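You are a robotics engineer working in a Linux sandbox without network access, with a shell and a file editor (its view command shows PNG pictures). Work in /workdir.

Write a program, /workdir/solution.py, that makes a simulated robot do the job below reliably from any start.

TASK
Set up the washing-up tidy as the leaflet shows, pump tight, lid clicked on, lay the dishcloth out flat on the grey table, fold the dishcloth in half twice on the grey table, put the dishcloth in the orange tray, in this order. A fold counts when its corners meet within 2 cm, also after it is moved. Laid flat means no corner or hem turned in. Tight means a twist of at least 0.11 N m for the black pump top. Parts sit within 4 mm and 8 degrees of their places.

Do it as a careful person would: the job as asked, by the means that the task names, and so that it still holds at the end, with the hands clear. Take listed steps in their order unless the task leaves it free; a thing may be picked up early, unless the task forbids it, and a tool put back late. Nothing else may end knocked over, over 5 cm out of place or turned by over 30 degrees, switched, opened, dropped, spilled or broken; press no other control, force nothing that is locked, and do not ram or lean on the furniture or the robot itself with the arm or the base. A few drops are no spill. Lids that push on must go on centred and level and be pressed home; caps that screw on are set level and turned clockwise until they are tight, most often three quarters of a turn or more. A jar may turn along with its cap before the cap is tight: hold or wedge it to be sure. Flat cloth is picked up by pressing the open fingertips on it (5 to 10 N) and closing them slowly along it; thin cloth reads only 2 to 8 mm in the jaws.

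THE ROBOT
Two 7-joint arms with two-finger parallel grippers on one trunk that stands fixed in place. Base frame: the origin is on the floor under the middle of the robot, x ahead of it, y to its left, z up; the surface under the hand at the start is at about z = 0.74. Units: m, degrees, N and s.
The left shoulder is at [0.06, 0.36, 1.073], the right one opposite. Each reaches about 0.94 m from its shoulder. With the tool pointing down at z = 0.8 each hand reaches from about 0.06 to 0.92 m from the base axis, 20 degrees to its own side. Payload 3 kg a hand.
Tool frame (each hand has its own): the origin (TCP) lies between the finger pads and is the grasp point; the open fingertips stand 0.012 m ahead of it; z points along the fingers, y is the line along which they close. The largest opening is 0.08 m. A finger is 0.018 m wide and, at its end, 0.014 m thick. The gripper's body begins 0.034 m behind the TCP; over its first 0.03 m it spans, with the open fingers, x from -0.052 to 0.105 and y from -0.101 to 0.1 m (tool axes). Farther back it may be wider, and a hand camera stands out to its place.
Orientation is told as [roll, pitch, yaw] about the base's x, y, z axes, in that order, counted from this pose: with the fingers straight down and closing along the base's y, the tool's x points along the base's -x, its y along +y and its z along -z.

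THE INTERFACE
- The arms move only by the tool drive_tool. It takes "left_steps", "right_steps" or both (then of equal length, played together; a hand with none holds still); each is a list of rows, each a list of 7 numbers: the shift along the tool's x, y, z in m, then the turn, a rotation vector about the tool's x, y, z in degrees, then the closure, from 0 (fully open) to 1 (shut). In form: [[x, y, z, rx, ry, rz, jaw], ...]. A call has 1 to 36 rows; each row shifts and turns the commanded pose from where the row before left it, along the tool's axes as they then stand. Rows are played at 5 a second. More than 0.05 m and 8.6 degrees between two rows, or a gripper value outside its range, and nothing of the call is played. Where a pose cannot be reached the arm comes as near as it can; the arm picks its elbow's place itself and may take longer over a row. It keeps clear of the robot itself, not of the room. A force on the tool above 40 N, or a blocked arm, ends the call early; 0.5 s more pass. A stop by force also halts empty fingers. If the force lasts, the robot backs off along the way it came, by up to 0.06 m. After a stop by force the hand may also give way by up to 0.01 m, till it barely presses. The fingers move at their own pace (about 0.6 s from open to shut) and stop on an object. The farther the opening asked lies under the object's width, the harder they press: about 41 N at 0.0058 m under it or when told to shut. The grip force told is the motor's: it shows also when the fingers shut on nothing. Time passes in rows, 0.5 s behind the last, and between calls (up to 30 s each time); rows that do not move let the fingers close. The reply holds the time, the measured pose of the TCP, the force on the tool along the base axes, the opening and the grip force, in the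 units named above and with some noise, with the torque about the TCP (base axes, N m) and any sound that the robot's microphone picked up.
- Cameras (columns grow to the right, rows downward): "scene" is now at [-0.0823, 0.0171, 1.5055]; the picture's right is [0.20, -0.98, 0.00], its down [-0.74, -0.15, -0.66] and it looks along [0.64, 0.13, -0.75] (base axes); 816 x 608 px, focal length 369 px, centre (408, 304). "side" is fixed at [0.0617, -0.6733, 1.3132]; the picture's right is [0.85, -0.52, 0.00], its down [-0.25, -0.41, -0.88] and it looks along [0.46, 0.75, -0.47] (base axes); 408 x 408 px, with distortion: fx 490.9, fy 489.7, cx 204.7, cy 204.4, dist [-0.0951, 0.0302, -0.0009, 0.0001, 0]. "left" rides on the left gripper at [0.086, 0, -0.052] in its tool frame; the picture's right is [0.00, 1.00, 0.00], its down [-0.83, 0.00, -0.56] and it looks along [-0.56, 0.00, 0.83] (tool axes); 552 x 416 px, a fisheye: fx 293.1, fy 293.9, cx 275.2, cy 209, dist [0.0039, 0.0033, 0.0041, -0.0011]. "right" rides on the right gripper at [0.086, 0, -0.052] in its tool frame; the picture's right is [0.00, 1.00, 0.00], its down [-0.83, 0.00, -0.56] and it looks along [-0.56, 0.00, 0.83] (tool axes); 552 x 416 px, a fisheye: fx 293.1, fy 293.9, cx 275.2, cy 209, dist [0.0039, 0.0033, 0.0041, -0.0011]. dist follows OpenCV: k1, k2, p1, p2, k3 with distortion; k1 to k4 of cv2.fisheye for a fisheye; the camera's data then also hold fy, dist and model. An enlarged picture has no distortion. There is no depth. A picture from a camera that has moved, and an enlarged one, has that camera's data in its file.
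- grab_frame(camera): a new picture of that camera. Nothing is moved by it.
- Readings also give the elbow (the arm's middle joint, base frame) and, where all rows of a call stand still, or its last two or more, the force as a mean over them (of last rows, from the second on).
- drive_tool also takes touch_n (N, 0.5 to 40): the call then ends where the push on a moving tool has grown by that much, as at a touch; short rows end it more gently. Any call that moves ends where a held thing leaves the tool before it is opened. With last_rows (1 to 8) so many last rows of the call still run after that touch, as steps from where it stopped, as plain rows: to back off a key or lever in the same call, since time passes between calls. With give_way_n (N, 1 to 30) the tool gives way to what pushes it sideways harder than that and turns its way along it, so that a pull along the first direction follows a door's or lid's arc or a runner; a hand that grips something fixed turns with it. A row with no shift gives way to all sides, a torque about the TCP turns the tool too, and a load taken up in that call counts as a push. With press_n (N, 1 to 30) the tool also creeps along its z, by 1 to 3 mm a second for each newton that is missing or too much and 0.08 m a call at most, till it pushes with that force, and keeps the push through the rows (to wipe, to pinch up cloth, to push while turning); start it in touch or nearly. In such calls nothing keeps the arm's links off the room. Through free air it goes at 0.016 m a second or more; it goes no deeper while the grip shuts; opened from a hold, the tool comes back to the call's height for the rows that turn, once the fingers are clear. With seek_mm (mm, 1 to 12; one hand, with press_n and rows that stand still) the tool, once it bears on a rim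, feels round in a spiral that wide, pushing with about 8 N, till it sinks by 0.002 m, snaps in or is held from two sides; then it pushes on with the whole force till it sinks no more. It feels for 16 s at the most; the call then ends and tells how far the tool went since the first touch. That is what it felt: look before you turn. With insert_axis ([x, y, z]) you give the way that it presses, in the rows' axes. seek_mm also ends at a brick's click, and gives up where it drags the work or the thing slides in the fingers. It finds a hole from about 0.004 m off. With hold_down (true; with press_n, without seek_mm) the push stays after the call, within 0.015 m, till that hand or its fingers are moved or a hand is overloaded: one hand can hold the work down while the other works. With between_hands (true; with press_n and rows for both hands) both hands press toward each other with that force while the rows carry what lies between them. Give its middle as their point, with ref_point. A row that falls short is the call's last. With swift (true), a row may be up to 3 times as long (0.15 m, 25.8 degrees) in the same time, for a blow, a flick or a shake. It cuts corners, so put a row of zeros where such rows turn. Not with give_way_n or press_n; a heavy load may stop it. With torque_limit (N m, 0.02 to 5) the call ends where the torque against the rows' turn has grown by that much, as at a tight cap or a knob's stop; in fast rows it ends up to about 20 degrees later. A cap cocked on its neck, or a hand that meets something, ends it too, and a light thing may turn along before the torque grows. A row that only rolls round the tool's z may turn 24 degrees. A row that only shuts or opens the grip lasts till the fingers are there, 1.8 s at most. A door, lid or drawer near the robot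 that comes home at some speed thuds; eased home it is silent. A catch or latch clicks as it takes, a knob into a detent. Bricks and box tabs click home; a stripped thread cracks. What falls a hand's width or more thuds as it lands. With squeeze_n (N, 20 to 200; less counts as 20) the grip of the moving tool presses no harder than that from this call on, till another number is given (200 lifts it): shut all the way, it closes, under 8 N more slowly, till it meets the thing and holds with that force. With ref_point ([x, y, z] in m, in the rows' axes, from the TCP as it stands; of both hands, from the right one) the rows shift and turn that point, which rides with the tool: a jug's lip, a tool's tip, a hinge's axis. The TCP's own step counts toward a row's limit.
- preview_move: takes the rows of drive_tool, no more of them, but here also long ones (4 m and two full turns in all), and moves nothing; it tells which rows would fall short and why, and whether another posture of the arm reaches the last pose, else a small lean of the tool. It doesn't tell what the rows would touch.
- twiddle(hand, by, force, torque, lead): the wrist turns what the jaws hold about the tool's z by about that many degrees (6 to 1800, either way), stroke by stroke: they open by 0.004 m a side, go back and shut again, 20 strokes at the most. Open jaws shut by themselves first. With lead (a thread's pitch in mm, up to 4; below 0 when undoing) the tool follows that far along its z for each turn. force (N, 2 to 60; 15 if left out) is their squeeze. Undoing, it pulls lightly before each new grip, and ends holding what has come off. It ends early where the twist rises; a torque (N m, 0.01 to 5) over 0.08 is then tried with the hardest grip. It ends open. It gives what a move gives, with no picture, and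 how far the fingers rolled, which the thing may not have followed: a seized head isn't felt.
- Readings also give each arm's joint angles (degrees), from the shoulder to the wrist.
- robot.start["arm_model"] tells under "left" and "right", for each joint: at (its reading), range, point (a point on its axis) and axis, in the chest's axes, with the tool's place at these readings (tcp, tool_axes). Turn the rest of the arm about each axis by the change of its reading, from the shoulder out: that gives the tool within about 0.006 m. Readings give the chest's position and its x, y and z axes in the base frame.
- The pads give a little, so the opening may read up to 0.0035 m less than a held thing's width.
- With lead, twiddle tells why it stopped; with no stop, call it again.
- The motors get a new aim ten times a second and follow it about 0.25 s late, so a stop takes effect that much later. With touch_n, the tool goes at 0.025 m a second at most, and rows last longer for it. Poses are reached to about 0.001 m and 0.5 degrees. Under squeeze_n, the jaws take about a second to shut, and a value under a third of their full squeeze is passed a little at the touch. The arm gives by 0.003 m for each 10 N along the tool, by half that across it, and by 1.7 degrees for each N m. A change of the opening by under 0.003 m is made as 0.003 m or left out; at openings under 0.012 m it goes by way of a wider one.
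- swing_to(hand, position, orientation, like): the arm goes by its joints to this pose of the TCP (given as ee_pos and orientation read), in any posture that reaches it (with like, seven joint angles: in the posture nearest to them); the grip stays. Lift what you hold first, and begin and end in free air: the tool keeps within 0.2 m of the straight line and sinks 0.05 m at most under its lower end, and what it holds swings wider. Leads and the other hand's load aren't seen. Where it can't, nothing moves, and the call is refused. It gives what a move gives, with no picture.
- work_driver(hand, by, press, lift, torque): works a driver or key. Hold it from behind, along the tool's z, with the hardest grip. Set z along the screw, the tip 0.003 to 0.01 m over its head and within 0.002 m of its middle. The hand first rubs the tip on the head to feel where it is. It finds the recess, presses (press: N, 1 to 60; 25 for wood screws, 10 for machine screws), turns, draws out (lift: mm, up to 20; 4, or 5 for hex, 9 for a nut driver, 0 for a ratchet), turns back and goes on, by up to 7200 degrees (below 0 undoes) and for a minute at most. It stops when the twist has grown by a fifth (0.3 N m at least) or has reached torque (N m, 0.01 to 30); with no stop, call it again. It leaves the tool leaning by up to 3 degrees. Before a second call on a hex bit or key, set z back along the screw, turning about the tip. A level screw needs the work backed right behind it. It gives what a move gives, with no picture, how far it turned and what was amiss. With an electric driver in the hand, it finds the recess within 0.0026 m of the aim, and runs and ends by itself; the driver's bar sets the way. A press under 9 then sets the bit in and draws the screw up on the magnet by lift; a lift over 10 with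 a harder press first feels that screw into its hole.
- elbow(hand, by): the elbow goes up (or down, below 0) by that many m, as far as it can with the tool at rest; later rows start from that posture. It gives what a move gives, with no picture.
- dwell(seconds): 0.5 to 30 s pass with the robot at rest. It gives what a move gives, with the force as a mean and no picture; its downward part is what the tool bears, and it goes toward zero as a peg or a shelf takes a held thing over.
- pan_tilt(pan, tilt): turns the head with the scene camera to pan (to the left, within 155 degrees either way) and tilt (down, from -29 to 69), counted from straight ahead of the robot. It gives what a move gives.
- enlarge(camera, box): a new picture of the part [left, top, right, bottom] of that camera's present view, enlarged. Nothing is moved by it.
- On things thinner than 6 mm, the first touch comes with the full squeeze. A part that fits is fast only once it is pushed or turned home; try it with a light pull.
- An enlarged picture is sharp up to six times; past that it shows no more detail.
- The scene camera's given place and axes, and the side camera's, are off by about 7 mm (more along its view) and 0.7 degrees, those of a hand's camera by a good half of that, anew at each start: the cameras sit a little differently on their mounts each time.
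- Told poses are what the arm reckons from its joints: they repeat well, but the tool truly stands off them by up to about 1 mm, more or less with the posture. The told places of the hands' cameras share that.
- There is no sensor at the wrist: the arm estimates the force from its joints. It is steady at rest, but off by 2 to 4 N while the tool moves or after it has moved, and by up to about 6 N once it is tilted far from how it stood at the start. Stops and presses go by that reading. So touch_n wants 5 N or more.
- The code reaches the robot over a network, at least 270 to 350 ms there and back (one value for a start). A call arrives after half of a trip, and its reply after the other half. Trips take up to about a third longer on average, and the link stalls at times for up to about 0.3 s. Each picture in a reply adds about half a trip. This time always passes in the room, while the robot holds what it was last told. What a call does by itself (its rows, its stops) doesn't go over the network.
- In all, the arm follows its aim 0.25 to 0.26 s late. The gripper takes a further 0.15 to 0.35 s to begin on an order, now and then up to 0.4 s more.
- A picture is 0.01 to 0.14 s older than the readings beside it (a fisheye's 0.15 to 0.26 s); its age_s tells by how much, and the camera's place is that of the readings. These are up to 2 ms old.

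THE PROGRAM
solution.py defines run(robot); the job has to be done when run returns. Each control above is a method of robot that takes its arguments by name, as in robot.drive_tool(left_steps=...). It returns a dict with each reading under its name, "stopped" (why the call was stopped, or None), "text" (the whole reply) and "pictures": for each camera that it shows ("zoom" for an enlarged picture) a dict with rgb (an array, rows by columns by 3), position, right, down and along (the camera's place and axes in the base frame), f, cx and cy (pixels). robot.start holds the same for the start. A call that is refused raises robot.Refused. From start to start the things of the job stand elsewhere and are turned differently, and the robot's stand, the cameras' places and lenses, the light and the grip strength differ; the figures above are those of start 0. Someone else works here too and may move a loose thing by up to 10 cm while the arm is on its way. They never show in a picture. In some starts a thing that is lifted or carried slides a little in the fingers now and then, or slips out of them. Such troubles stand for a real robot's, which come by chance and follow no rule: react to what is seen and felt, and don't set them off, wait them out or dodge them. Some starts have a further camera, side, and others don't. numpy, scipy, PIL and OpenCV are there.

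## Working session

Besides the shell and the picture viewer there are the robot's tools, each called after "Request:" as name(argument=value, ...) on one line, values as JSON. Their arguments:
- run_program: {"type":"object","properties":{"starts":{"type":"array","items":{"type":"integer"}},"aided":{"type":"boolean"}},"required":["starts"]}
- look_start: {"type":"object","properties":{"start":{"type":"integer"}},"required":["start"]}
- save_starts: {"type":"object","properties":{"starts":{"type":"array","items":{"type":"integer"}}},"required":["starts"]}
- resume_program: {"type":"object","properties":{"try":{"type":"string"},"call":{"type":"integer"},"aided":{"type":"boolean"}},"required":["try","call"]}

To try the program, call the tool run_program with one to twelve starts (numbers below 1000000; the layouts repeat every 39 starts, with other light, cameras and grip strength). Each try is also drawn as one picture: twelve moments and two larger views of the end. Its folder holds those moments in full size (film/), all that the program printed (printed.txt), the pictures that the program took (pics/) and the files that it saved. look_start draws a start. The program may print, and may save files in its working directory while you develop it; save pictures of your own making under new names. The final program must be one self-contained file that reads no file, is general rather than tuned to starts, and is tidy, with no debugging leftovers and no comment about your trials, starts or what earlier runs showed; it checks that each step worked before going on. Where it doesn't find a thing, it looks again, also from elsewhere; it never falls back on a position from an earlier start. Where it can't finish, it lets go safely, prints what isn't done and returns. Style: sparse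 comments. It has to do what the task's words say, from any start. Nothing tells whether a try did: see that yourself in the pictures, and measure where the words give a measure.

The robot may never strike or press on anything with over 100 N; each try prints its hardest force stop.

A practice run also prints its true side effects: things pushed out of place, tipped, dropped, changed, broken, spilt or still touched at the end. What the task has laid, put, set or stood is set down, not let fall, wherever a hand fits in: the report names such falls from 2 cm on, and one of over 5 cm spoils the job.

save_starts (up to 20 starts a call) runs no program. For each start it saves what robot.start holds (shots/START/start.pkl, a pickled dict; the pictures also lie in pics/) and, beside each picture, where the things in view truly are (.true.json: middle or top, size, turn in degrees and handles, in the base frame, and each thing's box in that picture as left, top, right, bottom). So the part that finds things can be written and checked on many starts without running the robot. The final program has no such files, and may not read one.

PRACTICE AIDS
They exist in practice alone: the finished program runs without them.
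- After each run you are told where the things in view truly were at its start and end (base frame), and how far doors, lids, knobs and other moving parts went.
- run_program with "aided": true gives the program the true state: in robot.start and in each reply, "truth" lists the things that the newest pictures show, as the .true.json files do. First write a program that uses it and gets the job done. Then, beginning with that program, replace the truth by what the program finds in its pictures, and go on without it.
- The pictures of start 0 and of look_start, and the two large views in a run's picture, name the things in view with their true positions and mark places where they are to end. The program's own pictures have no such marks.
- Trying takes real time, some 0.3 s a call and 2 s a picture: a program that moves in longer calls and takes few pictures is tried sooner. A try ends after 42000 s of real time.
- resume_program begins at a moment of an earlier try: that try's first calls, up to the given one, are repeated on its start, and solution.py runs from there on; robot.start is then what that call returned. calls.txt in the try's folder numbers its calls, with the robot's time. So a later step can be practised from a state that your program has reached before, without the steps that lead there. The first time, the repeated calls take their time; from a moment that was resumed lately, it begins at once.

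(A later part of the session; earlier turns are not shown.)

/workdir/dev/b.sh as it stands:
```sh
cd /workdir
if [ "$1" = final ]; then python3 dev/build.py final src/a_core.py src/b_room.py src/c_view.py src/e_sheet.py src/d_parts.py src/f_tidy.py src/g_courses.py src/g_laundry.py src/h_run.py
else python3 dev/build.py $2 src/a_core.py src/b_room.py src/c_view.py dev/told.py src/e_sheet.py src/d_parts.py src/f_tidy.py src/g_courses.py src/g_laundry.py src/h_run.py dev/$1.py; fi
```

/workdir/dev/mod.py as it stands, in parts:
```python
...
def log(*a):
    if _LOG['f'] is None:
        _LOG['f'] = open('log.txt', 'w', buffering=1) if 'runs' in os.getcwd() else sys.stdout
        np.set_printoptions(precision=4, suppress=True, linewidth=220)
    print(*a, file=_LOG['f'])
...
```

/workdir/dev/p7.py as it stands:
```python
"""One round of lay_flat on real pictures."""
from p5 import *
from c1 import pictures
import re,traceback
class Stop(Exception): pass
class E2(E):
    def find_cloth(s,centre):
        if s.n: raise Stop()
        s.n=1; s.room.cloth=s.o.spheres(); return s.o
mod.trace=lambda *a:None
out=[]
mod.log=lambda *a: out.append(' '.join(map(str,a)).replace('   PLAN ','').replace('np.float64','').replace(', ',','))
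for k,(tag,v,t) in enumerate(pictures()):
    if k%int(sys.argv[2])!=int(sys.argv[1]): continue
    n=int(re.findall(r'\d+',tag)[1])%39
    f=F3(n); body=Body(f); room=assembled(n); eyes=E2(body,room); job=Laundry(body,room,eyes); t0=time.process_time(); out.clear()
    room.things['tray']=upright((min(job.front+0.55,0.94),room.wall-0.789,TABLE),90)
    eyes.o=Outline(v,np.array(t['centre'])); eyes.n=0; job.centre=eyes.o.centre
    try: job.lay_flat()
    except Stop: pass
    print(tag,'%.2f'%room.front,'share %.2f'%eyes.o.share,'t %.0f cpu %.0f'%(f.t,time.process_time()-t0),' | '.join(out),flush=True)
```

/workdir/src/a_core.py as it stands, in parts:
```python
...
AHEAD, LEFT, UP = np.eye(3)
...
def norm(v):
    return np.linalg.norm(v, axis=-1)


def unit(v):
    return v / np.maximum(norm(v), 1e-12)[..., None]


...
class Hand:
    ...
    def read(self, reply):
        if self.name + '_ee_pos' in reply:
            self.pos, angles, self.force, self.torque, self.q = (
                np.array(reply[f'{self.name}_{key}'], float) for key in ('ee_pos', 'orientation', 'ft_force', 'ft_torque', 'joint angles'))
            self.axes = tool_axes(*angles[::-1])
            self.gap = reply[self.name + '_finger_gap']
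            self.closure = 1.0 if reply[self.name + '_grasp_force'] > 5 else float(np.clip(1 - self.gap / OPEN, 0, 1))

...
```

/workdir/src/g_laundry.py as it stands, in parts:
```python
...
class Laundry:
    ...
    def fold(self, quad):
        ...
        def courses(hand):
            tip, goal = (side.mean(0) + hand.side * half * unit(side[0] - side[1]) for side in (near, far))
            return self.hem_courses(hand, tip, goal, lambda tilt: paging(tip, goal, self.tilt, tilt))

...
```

```bash
cd /workdir; for s in 43 44 46 48 53 55 58; do echo == $s; grep -E "^CLOTH|FOLD|STOW|SHAPE|HELD|SLIP" runs/029_start$s/log.txt | awk '/FOLD/{n++} n>=1' | sed -E 's/share.*top [0-9]+//; s/ +/ /g; s/moved.*fill/fill/' | tail -7 | cut -c1-150; done
```

```text
== 43
CLOTH 15 (642 106 5) (638 112 1) (638 106 3) (641 103 4) | 8 6 4 3 max 10 
 SHAPE sides [174. 139. 170. 138.] errors [ 7. -1. 2. 3.] fill 1.02
STOW
CLOTH 16 (365 166 2) (364 160 -5) (369 163 -2) (368 167 1) | 9 7 5 3 max 10 
 HELD [0.0046]
CLOTH 17 (493 31 9) (488 32 5) (493 31 7) (496 33 9) | 6 5 4 4 max 9 
 SHAPE sides [137. 170. 137. 170.] errors [ 0. -3. -1. -1.] fill 1.02
== 44
CLOTH 23 (595 68 4) (589 64 6) (589 71 7) (596 71 1) | 7 7 9 4 max 11 
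 SHAPE sides [173. 137. 169. 137.] errors [ 3. -1. 0. 2.] fill 1.02
STOW
CLOTH 24 (316 19 3) (322 14 6) (317 11 6) (313 17 -1) | 8 6 10 5 max 12 
 HELD [0.0043]
CLOTH 25 (534 -84 9) (540 -90 11) (535 -94 11) (531 -84 5) | 9 6 12 5 max 12 
 SHAPE sides [137. 170. 136. 169.] errors [-1. -1. -1. -3.] fill 1.01
== 46
CLOTH 15 (593 67 9) (587 75 1) (591 69 5) (594 61 8) | 13 8 9 6 max 17 
 SHAPE sides [173. 138. 170. 141.] errors [ 6. -1. 2. 5.] fill 1.01
STOW
CLOTH 16 (317 56 10) (315 48 -6) (316 54 2) (322 62 9) | 18 10 12 8 max 22 
 HELD [0.0042]
CLOTH 17 (481 -94 13) (473 -99 5) (478 -95 9) (488 -89 13) | 12 8 12 9 max 20 
 SHAPE sides [140. 168. 140. 177.] errors [-2. -3. 1. 5.] fill 1.01
== 48
CLOTH 12 (649 51 5) (645 55 3) (648 57 1) (643 58 7) | 6 4 8 9 max 9 
 SHAPE sides [170. 137. 172. 136.] errors [ 0. -1. 3. -1.] fill 1.02
STOW
CLOTH 13 (365 -32 3) (364 -37 0) (364 -36 -11) (363 -42 6) | 6 11 18 11 max 18 
 HELD [0.0042]
CLOTH 14 (572 -156 9) (569 -157 7) (566 -155 5) (566 -164 11) | 4 4 11 10 max 11 
 SHAPE sides [131. 169. 143. 166.] errors [-5. 1. 5. -5.] fill 1.01
== 53
CLOTH 13 (646 53 6) (643 56 1) (643 50 4) (646 48 5) | 7 7 4 5 max 9 
 SHAPE sides [176. 131. 167. 141.] errors [ 8. -7. -2. 5.] fill 1.01
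STOW
CLOTH 14 (366 50 4) (365 46 -4) (369 49 2) (369 52 3) | 9 8 3 4 max 10 
 HELD [0.0043]
CLOTH 15 (443 -135 10) (440 -136 5) (445 -134 8) (446 -131 9) | 6 6 3 5 max 9 
 SHAPE sides [141. 171. 131. 166.] errors [ 0. -4. -1. -1.] fill 1.01
== 55
CLOTH 13 (641 72 8) (640 76 1) (643 68 2) (639 70 7) | 8 9 7 3 max 9 
 SHAPE sides [173. 140. 170. 136.] errors [ 5. 1. -0. -0.] fill 1.02
STOW
CLOTH 14 (363 -27 6) (362 -29 -9) (365 -22 1) (365 -27 5) | 15 13 6 2 max 15 
 HELD [0.0045]
CLOTH 15 (618 -109 11) (616 -105 5) (624 -103 6) (621 -107 10) | 7 8 6 4 max 10 
 SHAPE sides [136. 170. 141. 168.] errors [-2. -2. -2. -2.] fill 1.02
== 58
CLOTH 13 (644 71 5) (642 78 1) (643 71 3) (644 64 3) | 8 7 7 7 max 14 
 SHAPE sides [172. 132. 171. 140.] errors [ 5. -7. 3. 5.] fill 1.01
STOW
CLOTH 14 (366 77 3) (363 72 -7) (367 77 -1) (373 82 1) | 12 9 8 9 max 16 
 HELD [0.0043]
CLOTH 15 (489 -101 10) (484 -101 5) (488 -98 7) (494 -94 8) | 7 5 7 9 max 13 
 SHAPE sides [136. 170. 140. 171.] errors [-5. -3. 6. -0.] fill 1.01
```

```bash
cd /workdir; cat > dev/s2.py <<'E'
import re,glob,sys,numpy as np
np.set_printoptions(suppress=True,linewidth=200)
for f in sorted(glob.glob('/workdir/runs/0[23][0-9]_start*/log.txt')):
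    if f.split('/')[3][:3] not in sys.argv[1:]: continue
    prev=None; out=[]; held=False; kind=None
    for l in open(f):
        if l.startswith(('FOLD','STOW')): kind=l[:4]; held=False
        if l.startswith(('TROUBLE','TURN','SPREAD')): kind=None
        if 'PLAN both' in l: plan=re.findall(r'\), (\d+)\)',l)
        if 'HELD' in l: held=True
        if l.startswith('CLOTH'):
            C=np.array([list(map(float,g.split())) for g in re.findall(r'\(([-\d ]+)\)',l)])
            if kind=='FOLD' and held:
                o=np.argsort(prev[:,0]); near,far=o[:2],o[2:]
                if np.ptp(prev[:,1])>100:
                    near=near[np.argsort(-prev[near,1])]; far=far[np.argsort(-prev[far,1])]
                    out.append('F1 L%s R%s t%s'%((C[near[0]]-C[far[0]]).astype(int),(C[near[1]]-C[far[1]]).astype(int),','.join(plan)))
                else: out.append('F2 %s t%s max %.0f'%((C[near].mean(0)-C[far].mean(0)).round().astype(int),','.join(plan),np.linalg.norm(C[:,None]-C,axis=-1).max()))
                kind=None
            prev=C
    if out: print(f.split('/')[3],re.sub(' +',' ',' | '.join(out)))
E
python3 dev/s2.py 028 029 | cut -c1-220
```

```text
028_start0 F1 L[-4 -6 1] R[-9 -1 1] t | F2 [ 0 -4 2] t max 11
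028_start11 F1 L[-7 2 4] R[-4 5 8] t | F2 [-1 -6 11] t max 17
028_start12 F1 L[-21 -4 13] R[-18 1 0] t | F1 L[-14 -9 5] R[-4 2 1] t | F2 [-16 -8 18] t max 29
028_start14 F1 L[-6 1 5] R[-1 3 2] t | F2 [-48 -68 1] t max 132 | F1 L[-9 -1 5] R[-8 3 8] t | F2 [-12 -18 1] t max 31
028_start19 F1 L[-2 0 5] R[-2 -2 8] t | F2 [-12 -46 2] t max 129
028_start2 F1 L[-9 1 0] R[-7 3 8] t | F2 [ 0 -6 2] t max 16
028_start4 F1 L[-2 -2 3] R[-3 1 1] t | F2 [-37 -44 3] t max 114 | F1 L[-6 -4 1] R[-5 3 7] t | F2 [-19 -8 6] t max 32
028_start8 F1 L[-1 1 2] R[1 4 1] t | F2 [-4 -2 5] t max 10
029_start43 F1 L[-2 -7 2] R[-6 1 2] t25,25 | F2 [ 4 -4 2] t25,25 max 10
029_start44 F1 L[-5 -6 2] R[-4 0 4] t25,25 | F2 [-6 -2 4] t25,25 max 11
029_start46 F1 L[-4 -6 2] R[-7 -4 12] t25,25 | F2 [ 4 -8 6] t25,25 max 17
029_start48 F1 L[-6 -2 10] R[-2 4 4] t25,25 | F2 [ 0 -2 4] t25,25 max 9
029_start51 F1 L[-3 -1 5] R[-4 3 5] t0,12
029_start53 F1 L[-3 -3 1] R[-6 2 14] t25,25 | F2 [ 3 -2 3] t25,25 max 9
029_start54 F1 L[-11 -3 -2] R[-11 2 7] t25,25
029_start55 F1 L[ 0 -7 1] R[-8 -3 3] t25,25 | F2 [-2 -1 6] t25,25 max 9
029_start58 F1 L[-7 -5 9] R[-8 -1 8] t25,25 | F2 [ 2 -7 2] t25,25 max 14
```

```bash
cd /workdir; python3 - <<'E'
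def sub(path, old, new, n=1):
    s=open(path).read()
    assert s.count(old)>=1, (path, old)
    open(path,'w').write(s.replace(old,new,n))
L='src/g_laundry.py'
sub(L,'''            tip, goal = (side.mean(0) + hand.side * half * unit(side[0] - side[1]) for side in (near, far))
''','''            tip = near.mean(0) + hand.side * half * unit(near[0] - near[1])
            goal = far.mean(0) + hand.side * (half + 0.002) * unit(far[0] - far[1]) + 0.004 * (half > 0.09) * AHEAD
''')
E
sh dev/b.sh r_mix mod; cd dev; timeout 500 python3 p5.py 3 | cut -c1-300; timeout 400 python3 p7.py 0 23 2>&1 | cut -c1-200 | tail -12; cd ..; sh dev/b.sh r_mix
```

```text
3 0.29 0.55 0.33 t 271 cpu 9 T | both 11.1 (-90,(9,-2),0) (90,(-9,2),12) apart 0.019 | M | F | both 6.6 (-90,(0,-11),25) (90,(0,0),25) apart 0.032 | F | both 6.4 (-90,(0,-11),25) (90,(0,11),25) apart 0.004 | S
3 0.29 0.55 0.275 t 111 cpu 4 T | both 7.8 (-90,(17,6),25) (90,(-9,2),25) apart 0.026 | M | !!! end
13_19/020 0.39 share 0.36 t 16 cpu 7 TUG 0.24 0.20 | SLIDE [ 0.807 -0.041] [ 0.834 -0.094] 0 | both 48.9 (90,20,15,0) (-90,0,0,0) apart -0.088 | both 47.8 (-90,0,0,15) (-90,20,15,15) apart -0.076 | SL
14_11/019 0.29 share 0.28 t 15 cpu 2 TUG 0.09 0.30 | SLIDE [ 0.547 -0.042] [ 0.55  -0.102] 0 | right 0.2 -90
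14_16/117 0.39 share 0.26 t 37 cpu 6 both 3.2 (-90,0,0,0) (-90,0,0,0) apart 0.018 | SPREAD score 1.5 toward ['0.11','0.11'] nip 0 |    HELD [0.004,0.004] |    SPAN 0.326 0.004 0.004
14_9/076 0.39 share 0.95 t 15 cpu 0 TURN OVER [0.025 0.247] 0.33 |    offer off [55.1 46.4] y -37 true - seen [[-427.0,-78.0,-740.0],[-418.0,202.0,-740.0]] | SLIDE [ 0.578 -0.071] [ 0.526 -0.027] 2 | 
15_11/143 0.29 share 0.23 t 37 cpu 7 both 5.5 (-90,0,-15,0) (-90,0,0,0) apart 0.008 | SPREAD score 2.0 toward ['0.12','0.16'] nip 0 |    HELD [0.004,0.004] |    SPAN 0.326 0.004 0.004
15_15/100 0.29 share 0.77 t 17 cpu 0 TURN OVER [0.026 0.249] 0.33 |    offer off [174.6 171.8] y -40 true - seen [[-447.0,-72.0,-740.0],[-444.0,202.0,-740.0]] | SLIDE [ 0.571 -0.068] [ 0.395 -0.026] 1
15_7/126 0.34 share 0.53 t 38 cpu 4 both 6.7 (-90,20,-15,0) (90,0,0,0) apart 0.025 | SPREAD score 2.4 away ['0.11','0.11'] nip 0 |    HELD [0.004,0.004] |    SPAN 0.326 0.004 0.004
16_1/113 0.29 share 0.40 t 15 cpu 0 SLIDE [ 0.441 -0.158] [ 0.491 -0.158] 0 | left 0.4 -120
16_11/138 0.29 share 0.30 t 34 cpu 4 both 5.2 (-90,0,15,0) (-90,0,15,0) apart 0.023 | SPREAD score -2.3 toward ['0.39','0.35'] nip 0 |    HELD [0.004,0.004] |    SPAN 0.326 0.004 0.004
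16_16/033 0.39 share 0.32 t 15 cpu 2 TUG 0.09 0.24 | SLIDE [ 0.648 -0.027] [ 0.663 -0.085] 0 | right 0.2 -60
16_7/034 0.34 share 0.28 t 15 cpu 2 TUG 0.27 0.32 | SLIDE [0.615 0.011] [ 0.612 -0.049] 0 | right 0.2 -90
16_9/045 0.39 share 0.38 t 15 cpu 2 TUG 0.07 0.24 | SLIDE [ 0.671 -0.152] [ 0.674 -0.212] 0 | right 0.3 -60
```

Request:
run_program(starts=[84,90,91,88,83,93,96,42,47,51,52,55], aided=true)

```text
start 84: the program ran to its end; ended at 740 s after 290 calls; force stops 0; side effects: none; picture: runs/030_start84/film.png
truly, at the start (base frame, m): tidy base middle [0.712, 0.293, 0.751], turned 89.0 degrees; brown soap bottle middle [0.718, 0.522, 0.789], turned 74.0 degrees; brush dish middle [0.611, 0.445, 0.754], turned 25.0 degrees; steel tin middle [0.447, 0.201, 0.777], turned -145.0 degrees; round pot brush middle [0.613, 0.197, 0.772], turned -21.0 degrees; black pump top middle [0.418, 0.46, 0.754], turned 96.0 degrees; wooden tin lid middle [0.605, 0.279, 0.748], turned -152.0 degrees; dishcloth middle [0.592, 0.032, 0.759], its own corners [[0.576, 0.046, 0.741], [0.543, -0.019, 0.768], [0.567, -0.038, 0.808], [0.712, 0.113, 0.745]], 21% lying open; grey table top [0.698, 0.09, 0.74], turned -90.0 degrees; tray top [0.551, -0.172, 0.744], turned -82.0 degrees; orange tray middle [0.551, -0.172, 0.751], turned -82.0 degrees; pump block middle [0.527, 0.359, 0.768], turned -111.0 degrees; tidy leaflet middle [0.906, 0.177, 0.873], turned -94.0 degrees
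truly, at the end (base frame, m): tidy base middle [0.712, 0.293, 0.751], turned 89.0 degrees; brown soap bottle middle [0.711, 0.224, 0.795], turned 40.0 degrees; brush dish middle [0.611, 0.445, 0.754], turned 25.0 degrees; steel tin middle [0.447, 0.201, 0.777], turned -145.0 degrees; round pot brush middle [0.613, 0.197, 0.772], turned -21.0 degrees; black pump top middle [0.712, 0.216, 0.83], turned 7.0 degrees; wooden tin lid middle [0.605, 0.279, 0.748], turned -152.0 degrees; dishcloth middle [0.543, -0.166, 0.748], its own corners [[0.457, -0.112, 0.752], [0.451, -0.113, 0.748], [0.45, -0.115, 0.745], [0.454, -0.117, 0.752]], 27% lying open; grey table top [0.698, 0.09, 0.74], turned -90.0 degrees; tray top [0.551, -0.175, 0.744], turned -83.0 degrees; tidy leaflet middle [0.906, 0.177, 0.873], turned -94.0 degrees; pump block middle [0.527, 0.359, 0.768], turned -111.0 degrees; orange tray middle [0.551, -0.175, 0.751], turned -83.0 degrees
cap
corners apart 10 mm, open 0.27

start 90: the program ran to its end; ended at 741 s after 299 calls; force stops 0; side effects: none; picture: runs/030_start90/film.png
truly, at the start (base frame, m): tidy base middle [0.853, 0.324, 0.751], turned -102.0 degrees; brown soap bottle middle [0.731, 0.196, 0.789], turned -6.0 degrees; brush dish middle [0.604, 0.437, 0.754], turned -142.0 degrees; steel tin middle [0.695, 0.278, 0.777], turned 84.0 degrees; round pot brush middle [0.512, 0.339, 0.772], turned 118.0 degrees; black pump top middle [0.479, 0.454, 0.754], turned 133.0 degrees; wooden tin lid middle [0.7, 0.418, 0.748], turned 18.0 degrees; dishcloth middle [0.739, 0.025, 0.761], its own corners [[0.711, 0.038, 0.741], [0.708, -0.05, 0.765], [0.737, -0.059, 0.76], [0.767, 0.116, 0.745]], 20% lying open;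 grey table top [0.798, 0.09, 0.74], turned -90.0 degrees; tray top [0.66, -0.208, 0.744], turned -94.0 degrees; pump block middle [0.561, 0.242, 0.768], turned -108.0 degrees; orange tray middle [0.66, -0.208, 0.751], turned -94.0 degrees
truly, at the end (base frame, m): tidy base middle [0.853, 0.324, 0.751], turned -102.0 degrees; brown soap bottle middle [0.731, 0.196, 0.789], turned -6.0 degrees; brush dish middle [0.604, 0.437, 0.754], turned -142.0 degrees; steel tin middle [0.695, 0.278, 0.777], turned 84.0 degrees; round pot brush middle [0.512, 0.339, 0.772], turned 118.0 degrees; black pump top middle [0.479, 0.454, 0.754], turned 133.0 degrees; wooden tin lid middle [0.7, 0.418, 0.748], turned 18.0 degrees; dishcloth middle [0.648, -0.068, 0.743], its own corners [[0.666, -0.281, 0.743], [0.444, -0.117, 0.741], [0.612, 0.134, 0.746], [0.846, 0.004, 0.742]], 95% lying open; grey table top [0.798, 0.09, 0.74], turned -90.0 degrees; tray top [0.941, -0.241, 0.744], turned -90.0 degrees; pump block middle [0.561, 0.242, 0.768], turned -108.0 degrees
cap
corners apart 420 mm, open 0.95

start 91: the program ran to its end; ended at 734 s after 294 calls; force stops 0; side effects: st lid on the floor; picture: runs/030_start91/film.png
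truly, at the start (base frame, m): tidy base middle [0.718, 0.392, 0.751], turned -85.0 degrees; brown soap bottle middle [0.401, 0.41, 0.789], turned 42.0 degrees; brush dish middle [0.517, 0.528, 0.754], turned 177.0 degrees; steel tin middle [0.41, 0.502, 0.777], turned 135.0 degrees; round pot brush middle [0.498, 0.318, 0.772], turned -108.0 degrees; black pump top middle [0.589, 0.332, 0.754], turned 158.0 degrees; wooden tin lid middle [0.424, 0.14, 0.748], turned -115.0 degrees; dishcloth middle [0.567, 0.053, 0.759], its own corners [[0.541, 0.073, 0.741], [0.495, 0.026, 0.752], [0.541, -0.029, 0.752], [0.656, 0.147, 0.754]], 20% lying open; grey table top [0.698, 0.14, 0.74], turned -90.0 degrees; tray top [0.597, -0.137, 0.744], turned -113.0 degrees; orange tray middle [0.597, -0.137, 0.751], turned -113.0 degrees; pump block middle [0.607, 0.421, 0.768], turned -76.0 degrees
truly, at the end (base frame, m): tidy base middle [0.718, 0.392, 0.751], turned -85.0 degrees; brown soap bottle middle [0.712, 0.461, 0.795], turned 85.0 degrees; brush dish middle [0.517, 0.528, 0.754], turned 177.0 degrees; steel tin middle [0.41, 0.502, 0.777], turned 135.0 degrees; round pot brush middle [0.498, 0.318, 0.772], turned -108.0 degrees; black pump top middle [0.604, 0.153, 0.761], turned -2.0 degrees; wooden tin lid middle [0.819, 0.522, 0.009], turned -106.0 degrees; dishcloth middle [0.589, -0.128, 0.748], its own corners [[0.547, -0.037, 0.751], [0.542, -0.034, 0.752], [0.544, -0.031, 0.745], [0.537, -0.043, 0.755]], 26% lying open; grey table top [0.698, 0.14, 0.74], turned -90.0 degrees; tray top [0.594, -0.136, 0.744], turned -113.0 degrees; pump block middle [0.607, 0.421, 0.768], turned -76.0 degrees
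Not done: setting up the tidy (cannot find the brush).
corners apart 17 mm, open 0.26

start 88: the program ran to its end; ended at 741 s after 314 calls; force stops 0; side effects: none; picture: runs/030_start88/film.png
truly, at the start (base frame, m): tidy base middle [0.68, 0.413, 0.751], turned -90.0 degrees; brown soap bottle middle [0.567, 0.46, 0.789], turned 0.0 degrees; brush dish middle [0.511, 0.246, 0.754], turned -95.0 degrees; steel tin middle [0.5, 0.352, 0.777], turned -94.0 degrees; round pot brush middle [0.474, 0.457, 0.772], turned -112.0 degrees; black pump top middle [0.57, 0.336, 0.791], turned -66.0 degrees; wooden tin lid middle [0.333, 0.266, 0.748], turned -1.0 degrees; dishcloth middle [0.57, 0.122, 0.756], its own corners [[0.524, 0.119, 0.741], [0.516, 0.036, 0.773], [0.576, 0.04, 0.741], [0.58, 0.194, 0.751]], 30% lying open; grey table top [0.648, 0.14, 0.74], turned -90.0 degrees; tray top [0.569, -0.138, 0.744], turned -90.0 degrees; pump block middle [0.578, 0.339, 0.768], turned -66.0 degrees; orange tray middle [0.569, -0.138, 0.751], turned -90.0 degrees; tidy leaflet middle [0.876, 0.314, 0.873], turned -95.0 degrees
truly, at the end (base frame, m): tidy base middle [0.68, 0.413, 0.751], turned -90.0 degrees; brown soap bottle middle [0.681, 0.484, 0.795], turned 156.0 degrees; brush dish middle [0.511, 0.246, 0.754], turned -95.0 degrees; steel tin middle [0.5, 0.352, 0.777], turned -94.0 degrees; round pot brush middle [0.474, 0.457, 0.772], turned -112.0 degrees; black pump top middle [0.672, 0.485, 0.827], turned -95.0 degrees; wooden tin lid middle [0.333, 0.266, 0.748], turned -1.0 degrees; dishcloth middle [0.563, -0.132, 0.749], its own corners [[0.48, -0.074, 0.755], [0.483, -0.078, 0.745], [0.479, -0.073, 0.754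], [0.497, -0.062, 0.756]], 27% lying open; grey table top [0.648, 0.14, 0.74], turned -90.0 degrees; tray top [0.568, -0.138, 0.744], turned -89.0 degrees; pump block middle [0.578, 0.339, 0.768], turned -66.0 degrees; tidy leaflet middle [0.876, 0.314, 0.873], turned -95.0 degrees; orange tray middle [0.568, -0.138, 0.751], turned -89.0 degrees; drip stand insert middle [0.774, -0.585, 0.937], turned -90.0 degrees; drip stand middle [0.779, -0.585, 0.926], turned -90.0 degrees
cap
corners apart 24 mm, open 0.27

start 83: the program ran to its end; ended at 523 s after 197 calls; force stops 0; side effects: none; picture: runs/030_start83/film.png
truly, at the start (base frame, m): tidy base middle [0.697, 0.333, 0.751], turned 71.0 degrees; brown soap bottle middle [0.64, 0.515, 0.789], turned -145.0 degrees; brush dish middle [0.395, 0.522, 0.754], turned 77.0 degrees; steel tin middle [0.413, 0.235, 0.777], turned -12.0 degrees; round pot brush middle [0.429, 0.337, 0.772], turned 83.0 degrees; black pump top middle [0.511, 0.507, 0.754], turned 51.0 degrees; wooden tin lid middle [0.572, 0.243, 0.748], turned 114.0 degrees; dishcloth middle [0.655, 0.064, 0.758], its own corners [[0.624, 0.071, 0.741], [0.581, 0.01, 0.746], [0.639, -0.007, 0.75], [0.664, 0.117, 0.759]], 25% lying open; grey table top [0.698, 0.14, 0.74], turned -90.0 degrees; tray top [0.642, -0.128, 0.744], turned -72.0 degrees; pump block middle [0.552, 0.363, 0.768], turned -121.0 degrees; orange tray middle [0.642, -0.128, 0.751], turned -72.0 degrees; tidy leaflet middle [0.91, 0.287, 0.873], turned -90.0 degrees
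truly, at the end (base frame, m): tidy base middle [0.697, 0.333, 0.751], turned 71.0 degrees; brown soap bottle middle [0.64, 0.515, 0.789], turned -145.0 degrees; brush dish middle [0.395, 0.522, 0.754], turned 77.0 degrees; steel tin middle [0.413, 0.235, 0.777], turned -12.0 degrees; round pot brush middle [0.429, 0.337, 0.772], turned 83.0 degrees; black pump top middle [0.511, 0.507, 0.754], turned 51.0 degrees; wooden tin lid middle [0.572, 0.243, 0.748], turned 114.0 degrees; dishcloth middle [0.561, -0.098, 0.746], its own corners [[0.475, -0.043, 0.743], [0.36, -0.102, 0.742], [0.535, -0.091, 0.741], [0.764, -0.121, 0.741]], 51% lying open; grey table top [0.698, 0.14, 0.74], turned -90.0 degrees; tray top [0.891, -0.189, 0.744], turned -90.0 degrees; pump block middle [0.552, 0.363, 0.768], turned -121.0 degrees
Not done: laying out, folding and stowing the dishcloth; setting up the tidy (there is no free way for the right arm).
corners apart 404 mm, open 0.51

start 93: the program ran to its end; ended at 741 s after 324 calls; force stops 0; side effects: none; picture: runs/030_start93/film.png
truly, at the start (base frame, m): tidy base middle [0.658, 0.422, 0.751], turned 93.0 degrees; brown soap bottle middle [0.677, 0.209, 0.789], turned 122.0 degrees; brush dish middle [0.359, 0.453, 0.754], turned -62.0 degrees; steel tin middle [0.353, 0.243, 0.777], turned -118.0 degrees; round pot brush middle [0.458, 0.33, 0.772], turned 173.0 degrees; black pump top middle [0.531, 0.362, 0.791], turned -72.0 degrees; wooden tin lid middle [0.568, 0.229, 0.748], turned -129.0 degrees; dishcloth middle [0.588, -0.006, 0.758], its own corners [[0.544, 0.007, 0.741], [0.516, -0.059, 0.758], [0.601, -0.106, 0.745], [0.689, 0.097, 0.741]], 32% lying open; grey table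 top [0.648, 0.09, 0.74], turned -90.0 degrees; tray top [0.559, -0.179, 0.744], turned -90.0 degrees; orange tray middle [0.559, -0.179, 0.751], turned -90.0 degrees; pump block middle [0.54, 0.365, 0.768], turned -72.0 degrees; tidy leaflet middle [0.862, 0.232, 0.873], turned -93.0 degrees
truly, at the end (base frame, m): tidy base middle [0.658, 0.42, 0.751], turned 93.0 degrees; brown soap bottle middle [0.661, 0.351, 0.795], turned -2.0 degrees; brush dish middle [0.359, 0.453, 0.754], turned -62.0 degrees; steel tin middle [0.353, 0.243, 0.777], turned -118.0 degrees; round pot brush middle [0.458, 0.33, 0.772], turned 173.0 degrees; black pump top middle [0.656, 0.344, 0.827], turned -35.0 degrees; wooden tin lid middle [0.568, 0.229, 0.748], turned -129.0 degrees; dishcloth middle [0.551, -0.173, 0.748], its own corners [[0.472, -0.11, 0.753], [0.469, -0.111, 0.747], [0.471, -0.105, 0.749], [0.468, -0.116, 0.752]], 26% lying open; grey table top [0.648, 0.09, 0.74], turned -90.0 degrees; tray top [0.558, -0.178, 0.744], turned -90.0 degrees; pump block middle [0.54, 0.365, 0.768], turned -72.0 degrees; tidy leaflet middle [0.862, 0.232, 0.873], turned -93.0 degrees; drip stand insert middle [0.774, -0.635, 0.937], turned -90.0 degrees; drip stand middle [0.779, -0.635, 0.926], turned -90.0 degrees
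cap
corners apart 12 mm, open 0.26

start 96: the program ran to its end; ended at 741 s after 288 calls; force stops 0; side effects: none; picture: runs/030_start96/film.png
truly, at the start (base frame, m): tidy base middle [0.644, 0.295, 0.751], turned -93.0 degrees; brown soap bottle middle [0.55, 0.374, 0.789], turned 73.0 degrees; brush dish middle [0.344, 0.443, 0.754], turned 64.0 degrees; steel tin middle [0.348, 0.322, 0.777], turned 176.0 degrees; round pot brush middle [0.58, 0.468, 0.772], turned 139.0 degrees; black pump top middle [0.424, 0.352, 0.754], turned 179.0 degrees; wooden tin lid middle [0.343, 0.181, 0.748], turned 26.0 degrees; dishcloth middle [0.565, 0.095, 0.758], its own corners [[0.522, 0.107, 0.741], [0.508, 0.018, 0.763], [0.565, 0.011, 0.741], [0.654, 0.205, 0.775]], 32% lying open; grey table top [0.648, 0.09, 0.74], turned -90.0 degrees; tray top [0.586, -0.171, 0.744], turned -80.0 degrees; orange tray middle [0.586, -0.171, 0.751], turned -80.0 degrees; pump block middle [0.532, 0.258, 0.768], turned -97.0 degrees
truly, at the end (base frame, m): tidy base middle [0.644, 0.295, 0.751], turned -93.0 degrees; brown soap bottle middle [0.55, 0.374, 0.789], turned 73.0 degrees; brush dish middle [0.344, 0.443, 0.754], turned 64.0 degrees; steel tin middle [0.348, 0.322, 0.777], turned 176.0 degrees; round pot brush middle [0.58, 0.468, 0.772], turned 139.0 degrees; black pump top middle [0.424, 0.352, 0.754], turned 179.0 degrees; wooden tin lid middle [0.343, 0.181, 0.748], turned 26.0 degrees; dishcloth middle [0.455, -0.049, 0.75], its own corners [[0.491, 0.05, 0.741], [0.474, 0.0, 0.741], [0.465, -0.008, 0.743], [0.48, -0.008, 0.742]], 23% lying open; grey table top [0.648, 0.09, 0.74], turned -90.0 degrees; tray top [0.839,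 -0.24, 0.744], turned -90.0 degrees; pump block middle [0.532, 0.258, 0.768], turned -97.0 degrees; tidy leaflet middle [0.858, 0.299, 0.873], turned -92.0 degrees; orange tray middle [0.839, -0.24, 0.751], turned -90.0 degrees
cap
corners apart 64 mm, open 0.23

start 42: the program ran to its end; ended at 510 s after 242 calls; force stops 0; side effects: none; picture: runs/030_start42/film.png
truly, at the start (base frame, m): tidy base middle [0.598, 0.44, 0.751], turned -4.0 degrees; brown soap bottle middle [0.401, 0.389, 0.789], turned -25.0 degrees; brush dish middle [0.36, 0.129, 0.754], turned 49.0 degrees; steel tin middle [0.612, 0.202, 0.777], turned -81.0 degrees; round pot brush middle [0.424, 0.495, 0.772], turned -159.0 degrees; black pump top middle [0.602, 0.292, 0.754], turned -131.0 degrees; wooden tin lid middle [0.448, 0.202, 0.748], turned 20.0 degrees; dishcloth middle [0.54, 0.022, 0.759], its own corners [[0.514, 0.026, 0.741], [0.48, -0.049, 0.75], [0.543, -0.063, 0.743], [0.619, 0.145, 0.741]], 29% lying open; grey table top [0.648, 0.09, 0.74], turned -90.0 degrees; tray top [0.506, -0.174, 0.744], turned -80.0 degrees; pump block middle [0.511, 0.35, 0.768], turned -91.0 degrees; orange tray middle [0.506, -0.174, 0.751], turned -80.0 degrees; tidy leaflet middle [0.84, 0.24, 0.873], turned -90.0 degrees
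truly, at the end (base frame, m): tidy base middle [0.598, 0.44, 0.751], turned -4.0 degrees; brown soap bottle middle [0.527, 0.445, 0.795], turned -163.0 degrees; brush dish middle [0.599, 0.441, 0.76], turned -33.0 degrees; steel tin middle [0.629, 0.288, 0.762], turned -11.0 degrees; round pot brush middle [0.6, 0.443, 0.782], turned -39.0 degrees; black pump top middle [0.528, 0.436, 0.827], turned 6.0 degrees; wooden tin lid middle [0.448, 0.202, 0.748], turned 20.0 degrees; dishcloth middle [0.54, 0.022, 0.759], its own corners [[0.514, 0.026, 0.741], [0.48, -0.049, 0.75], [0.543, -0.063, 0.743], [0.619, 0.145, 0.741]], 29% lying open; grey table top [0.648, 0.09, 0.74], turned -90.0 degrees; tray top [0.506, -0.174, 0.744], turned -80.0 degrees; pump block middle [0.511, 0.35, 0.768], turned -91.0 degrees; drip stand insert middle [0.774, -0.635, 0.937], turned -90.0 degrees; drip stand middle [0.779, -0.635, 0.926], turned -90.0 degrees
Not done: setting up the tidy; laying out, folding and stowing the dishcloth (cannot find the tin).
corners apart 239 mm, open 0.29

start 47: the program ran to its end; ended at 741 s after 352 calls; force stops 0; side effects: none; picture: runs/030_start47/film.png
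truly, at the start (base frame, m): tidy base middle [0.582, 0.363, 0.751], turned -89.0 degrees; brown soap bottle middle [0.399, 0.317, 0.789], turned -4.0 degrees; brush dish middle [0.425, 0.515, 0.754], turned 67.0 degrees; steel tin middle [0.49, 0.336, 0.777], turned -170.0 degrees; round pot brush middle [0.52, 0.562, 0.772], turned -44.0 degrees; black pump top middle [0.376, 0.184, 0.754], turned -11.0 degrees; wooden tin lid middle [0.335, 0.511, 0.748], turned -103.0 degrees; dishcloth middle [0.504, 0.096, 0.755], its own corners [[0.478, 0.106, 0.741], [0.466, -0.003, 0.741], [0.48, 0.009, 0.744], [0.603, 0.208, 0.741]], 27% lying open; grey table top [0.598, 0.14, 0.74], turned -90.0 degrees; tray top [0.434, -0.174, 0.744], turned -92.0 degrees; pump block middle [0.481, 0.427, 0.768], turned -70.0 degrees; orange tray middle [0.434, -0.174, 0.751], turned -92.0 degrees; tidy leaflet middle [0.803, 0.337, 0.873], turned -86.0 degrees
truly, at the end (base frame, m): tidy base middle [0.582, 0.363, 0.751], turned -89.0 degrees; brown soap bottle middle [0.581, 0.432, 0.795], turned 115.0 degrees; brush dish middle [0.581, 0.363, 0.76], turned -44.0 degrees; steel tin middle [0.582, 0.293, 0.783], turned -180.0 degrees; round pot brush middle [0.583, 0.363, 0.782], turned -74.0 degrees; black pump top middle [0.572, 0.432, 0.827], turned -89.0 degrees; wooden tin lid middle [0.582, 0.293, 0.823], turned -162.0 degrees; dishcloth middle [0.387, -0.017, 0.743], its own corners [[0.23, 0.128, 0.74], [0.221, -0.146, 0.74], [0.474, -0.151, 0.741], [0.561, 0.099, 0.741]], 91% lying open; grey table top [0.598, 0.14, 0.74], turned -90.0 degrees; tray top [0.788, -0.191, 0.744], turned -90.0 degrees; pump block middle [0.481, 0.427, 0.768], turned -70.0 degrees
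cap
corners apart 419 mm, open 0.91

start 51: the program ran to its end; ended at 742 s after 334 calls; force stops 0; side effects: st cloth is still touched; picture: runs/030_start51/film.png
truly, at the start (base frame, m): tidy base middle [0.853, 0.324, 0.751], turned -102.0 degrees; brown soap bottle middle [0.731, 0.196, 0.789], turned -6.0 degrees; brush dish middle [0.604, 0.437, 0.754], turned -142.0 degrees; steel tin middle [0.695, 0.278, 0.777], turned 84.0 degrees; round pot brush middle [0.512, 0.339, 0.772], turned 118.0 degrees; black pump top middle [0.479, 0.454, 0.754], turned 133.0 degrees; wooden tin lid middle [0.7, 0.418, 0.748], turned 18.0 degrees; dishcloth middle [0.739, 0.025, 0.761], its own corners [[0.711, 0.038, 0.741], [0.708, -0.05, 0.765], [0.737, -0.059, 0.76], [0.767, 0.116, 0.745]], 20% lying open; grey table top [0.798, 0.09, 0.74], turned -90.0 degrees; tray top [0.66, -0.208, 0.744], turned -94.0 degrees; orange tray middle [0.66, -0.208, 0.751], turned -94.0 degrees; pump block middle [0.561, 0.242, 0.768], turned -108.0 degrees
truly, at the end (base frame, m): tidy base middle [0.852, 0.324, 0.751], turned -101.0 degrees; brown soap bottle middle [0.866, 0.393, 0.795], turned -60.0 degrees; brush dish middle [0.851, 0.323, 0.76], turned 48.0 degrees; steel tin middle [0.839, 0.256, 0.783], turned 134.0 degrees; round pot brush middle [0.851, 0.325, 0.782], turned 177.0 degrees; black pump top middle [0.858, 0.393, 0.827], turned -93.0 degrees; wooden tin lid middle [0.839, 0.256, 0.823], turned -42.0 degrees; dishcloth middle [0.625, -0.026, 1.003], its own corners [[0.573, -0.054, 0.883], [0.618, -0.132, 1.092], [0.623, -0.089, 0.993], [0.622, 0.078, 1.099]], 21% lying open; grey table top [0.798, 0.09, 0.74], turned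 -90.0 degrees; tray top [0.939, -0.238, 0.744], turned -90.0 degrees; pump block middle [0.561, 0.242, 0.768], turned -108.0 degrees
cap
corners apart 257 mm, open 0.21

start 52: the program ran to its end; ended at 744 s after 353 calls; force stops 0; side effects: none; picture: runs/030_start52/film.png
truly, at the start (base frame, m): tidy base middle [0.718, 0.392, 0.751], turned -85.0 degrees; brown soap bottle middle [0.401, 0.41, 0.789], turned 42.0 degrees; brush dish middle [0.517, 0.528, 0.754], turned 177.0 degrees; steel tin middle [0.41, 0.502, 0.777], turned 135.0 degrees; round pot brush middle [0.498, 0.318, 0.772], turned -108.0 degrees; black pump top middle [0.589, 0.332, 0.754], turned 158.0 degrees; wooden tin lid middle [0.424, 0.14, 0.748], turned -115.0 degrees; dishcloth middle [0.567, 0.053, 0.759], its own corners [[0.541, 0.073, 0.741], [0.495, 0.026, 0.752], [0.541, -0.029, 0.752], [0.656, 0.147, 0.754]], 20% lying open; grey table top [0.698, 0.14, 0.74], turned -90.0 degrees; tray top [0.597, -0.137, 0.744], turned -113.0 degrees; orange tray middle [0.597, -0.137, 0.751], turned -113.0 degrees; pump block middle [0.607, 0.421, 0.768], turned -76.0 degrees
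truly, at the end (base frame, m): tidy base middle [0.719, 0.391, 0.751], turned -85.0 degrees; brown soap bottle middle [0.713, 0.461, 0.795], turned -87.0 degrees; brush dish middle [0.72, 0.391, 0.76], turned -13.0 degrees; steel tin middle [0.725, 0.32, 0.783], turned 147.0 degrees; round pot brush middle [0.721, 0.392, 0.782], turned -59.0 degrees; black pump top middle [0.705, 0.461, 0.827], turned -91.0 degrees; wooden tin lid middle [0.725, 0.32, 0.823], turned -55.0 degrees; dishcloth middle [0.487, -0.011, 0.741], its own corners [[0.329, 0.133, 0.735], [0.32, -0.141, 0.731], [0.65, -0.153, 0.749], [0.654, 0.107, 0.749]], 96% lying open; grey table top [0.698, 0.14, 0.74], turned -90.0 degrees; tray top [0.89, -0.19, 0.744], turned -90.0 degrees
cap
corners apart 430 mm, open 0.96

start 55: the program ran to its end; ended at 748 s after 337 calls; force stops 0; side effects: st cloth is still touched; picture: runs/030_start55/film.png
truly, at the start (base frame, m): tidy base middle [0.742, 0.347, 0.751], turned -70.0 degrees; brown soap bottle middle [0.582, 0.498, 0.789], turned 58.0 degrees; brush dish middle [0.457, 0.264, 0.754], turned 167.0 degrees; steel tin middle [0.615, 0.32, 0.777], turned -90.0 degrees; round pot brush middle [0.479, 0.463, 0.772], turned -144.0 degrees; black pump top middle [0.565, 0.393, 0.761], turned -52.0 degrees; wooden tin lid middle [0.592, 0.243, 0.748], turned 98.0 degrees; dishcloth middle [0.64, 0.069, 0.757], its own corners [[0.612, 0.088, 0.741], [0.564, 0.029, 0.75], [0.641, -0.039, 0.741], [0.744, 0.175, 0.741]], 32% lying open; grey table top [0.748, 0.14, 0.74], turned -90.0 degrees; tray top [0.7, -0.186, 0.744], turned -95.0 degrees; orange tray middle [0.7, -0.186, 0.751], turned -95.0 degrees; pump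 block middle [0.599, 0.407, 0.768], turned -84.0 degrees
truly, at the end (base frame, m): tidy base middle [0.742, 0.347, 0.751], turned -70.0 degrees; brown soap bottle middle [0.718, 0.412, 0.795], turned 15.0 degrees; brush dish middle [0.743, 0.346, 0.76], turned 67.0 degrees; steel tin middle [0.768, 0.281, 0.783], turned -89.0 degrees; round pot brush middle [0.743, 0.344, 0.782], turned -113.0 degrees; black pump top middle [0.71, 0.408, 0.827], turned -61.0 degrees; wooden tin lid middle [0.768, 0.281, 0.823], turned 137.0 degrees; dishcloth middle [0.575, -0.011, 0.741], its own corners [[0.741, 0.125, 0.744], [0.743, -0.147, 0.741], [0.407, -0.149, 0.743], [0.409, 0.13, 0.741]], 100% lying open; grey table top [0.748, 0.14, 0.74], turned -90.0 degrees; tray top [0.939, -0.19, 0.744], turned -90.0 degrees; pump block middle [0.601, 0.408, 0.768], turned -82.0 degrees
cap
corners apart 434 mm, open 1.00
```

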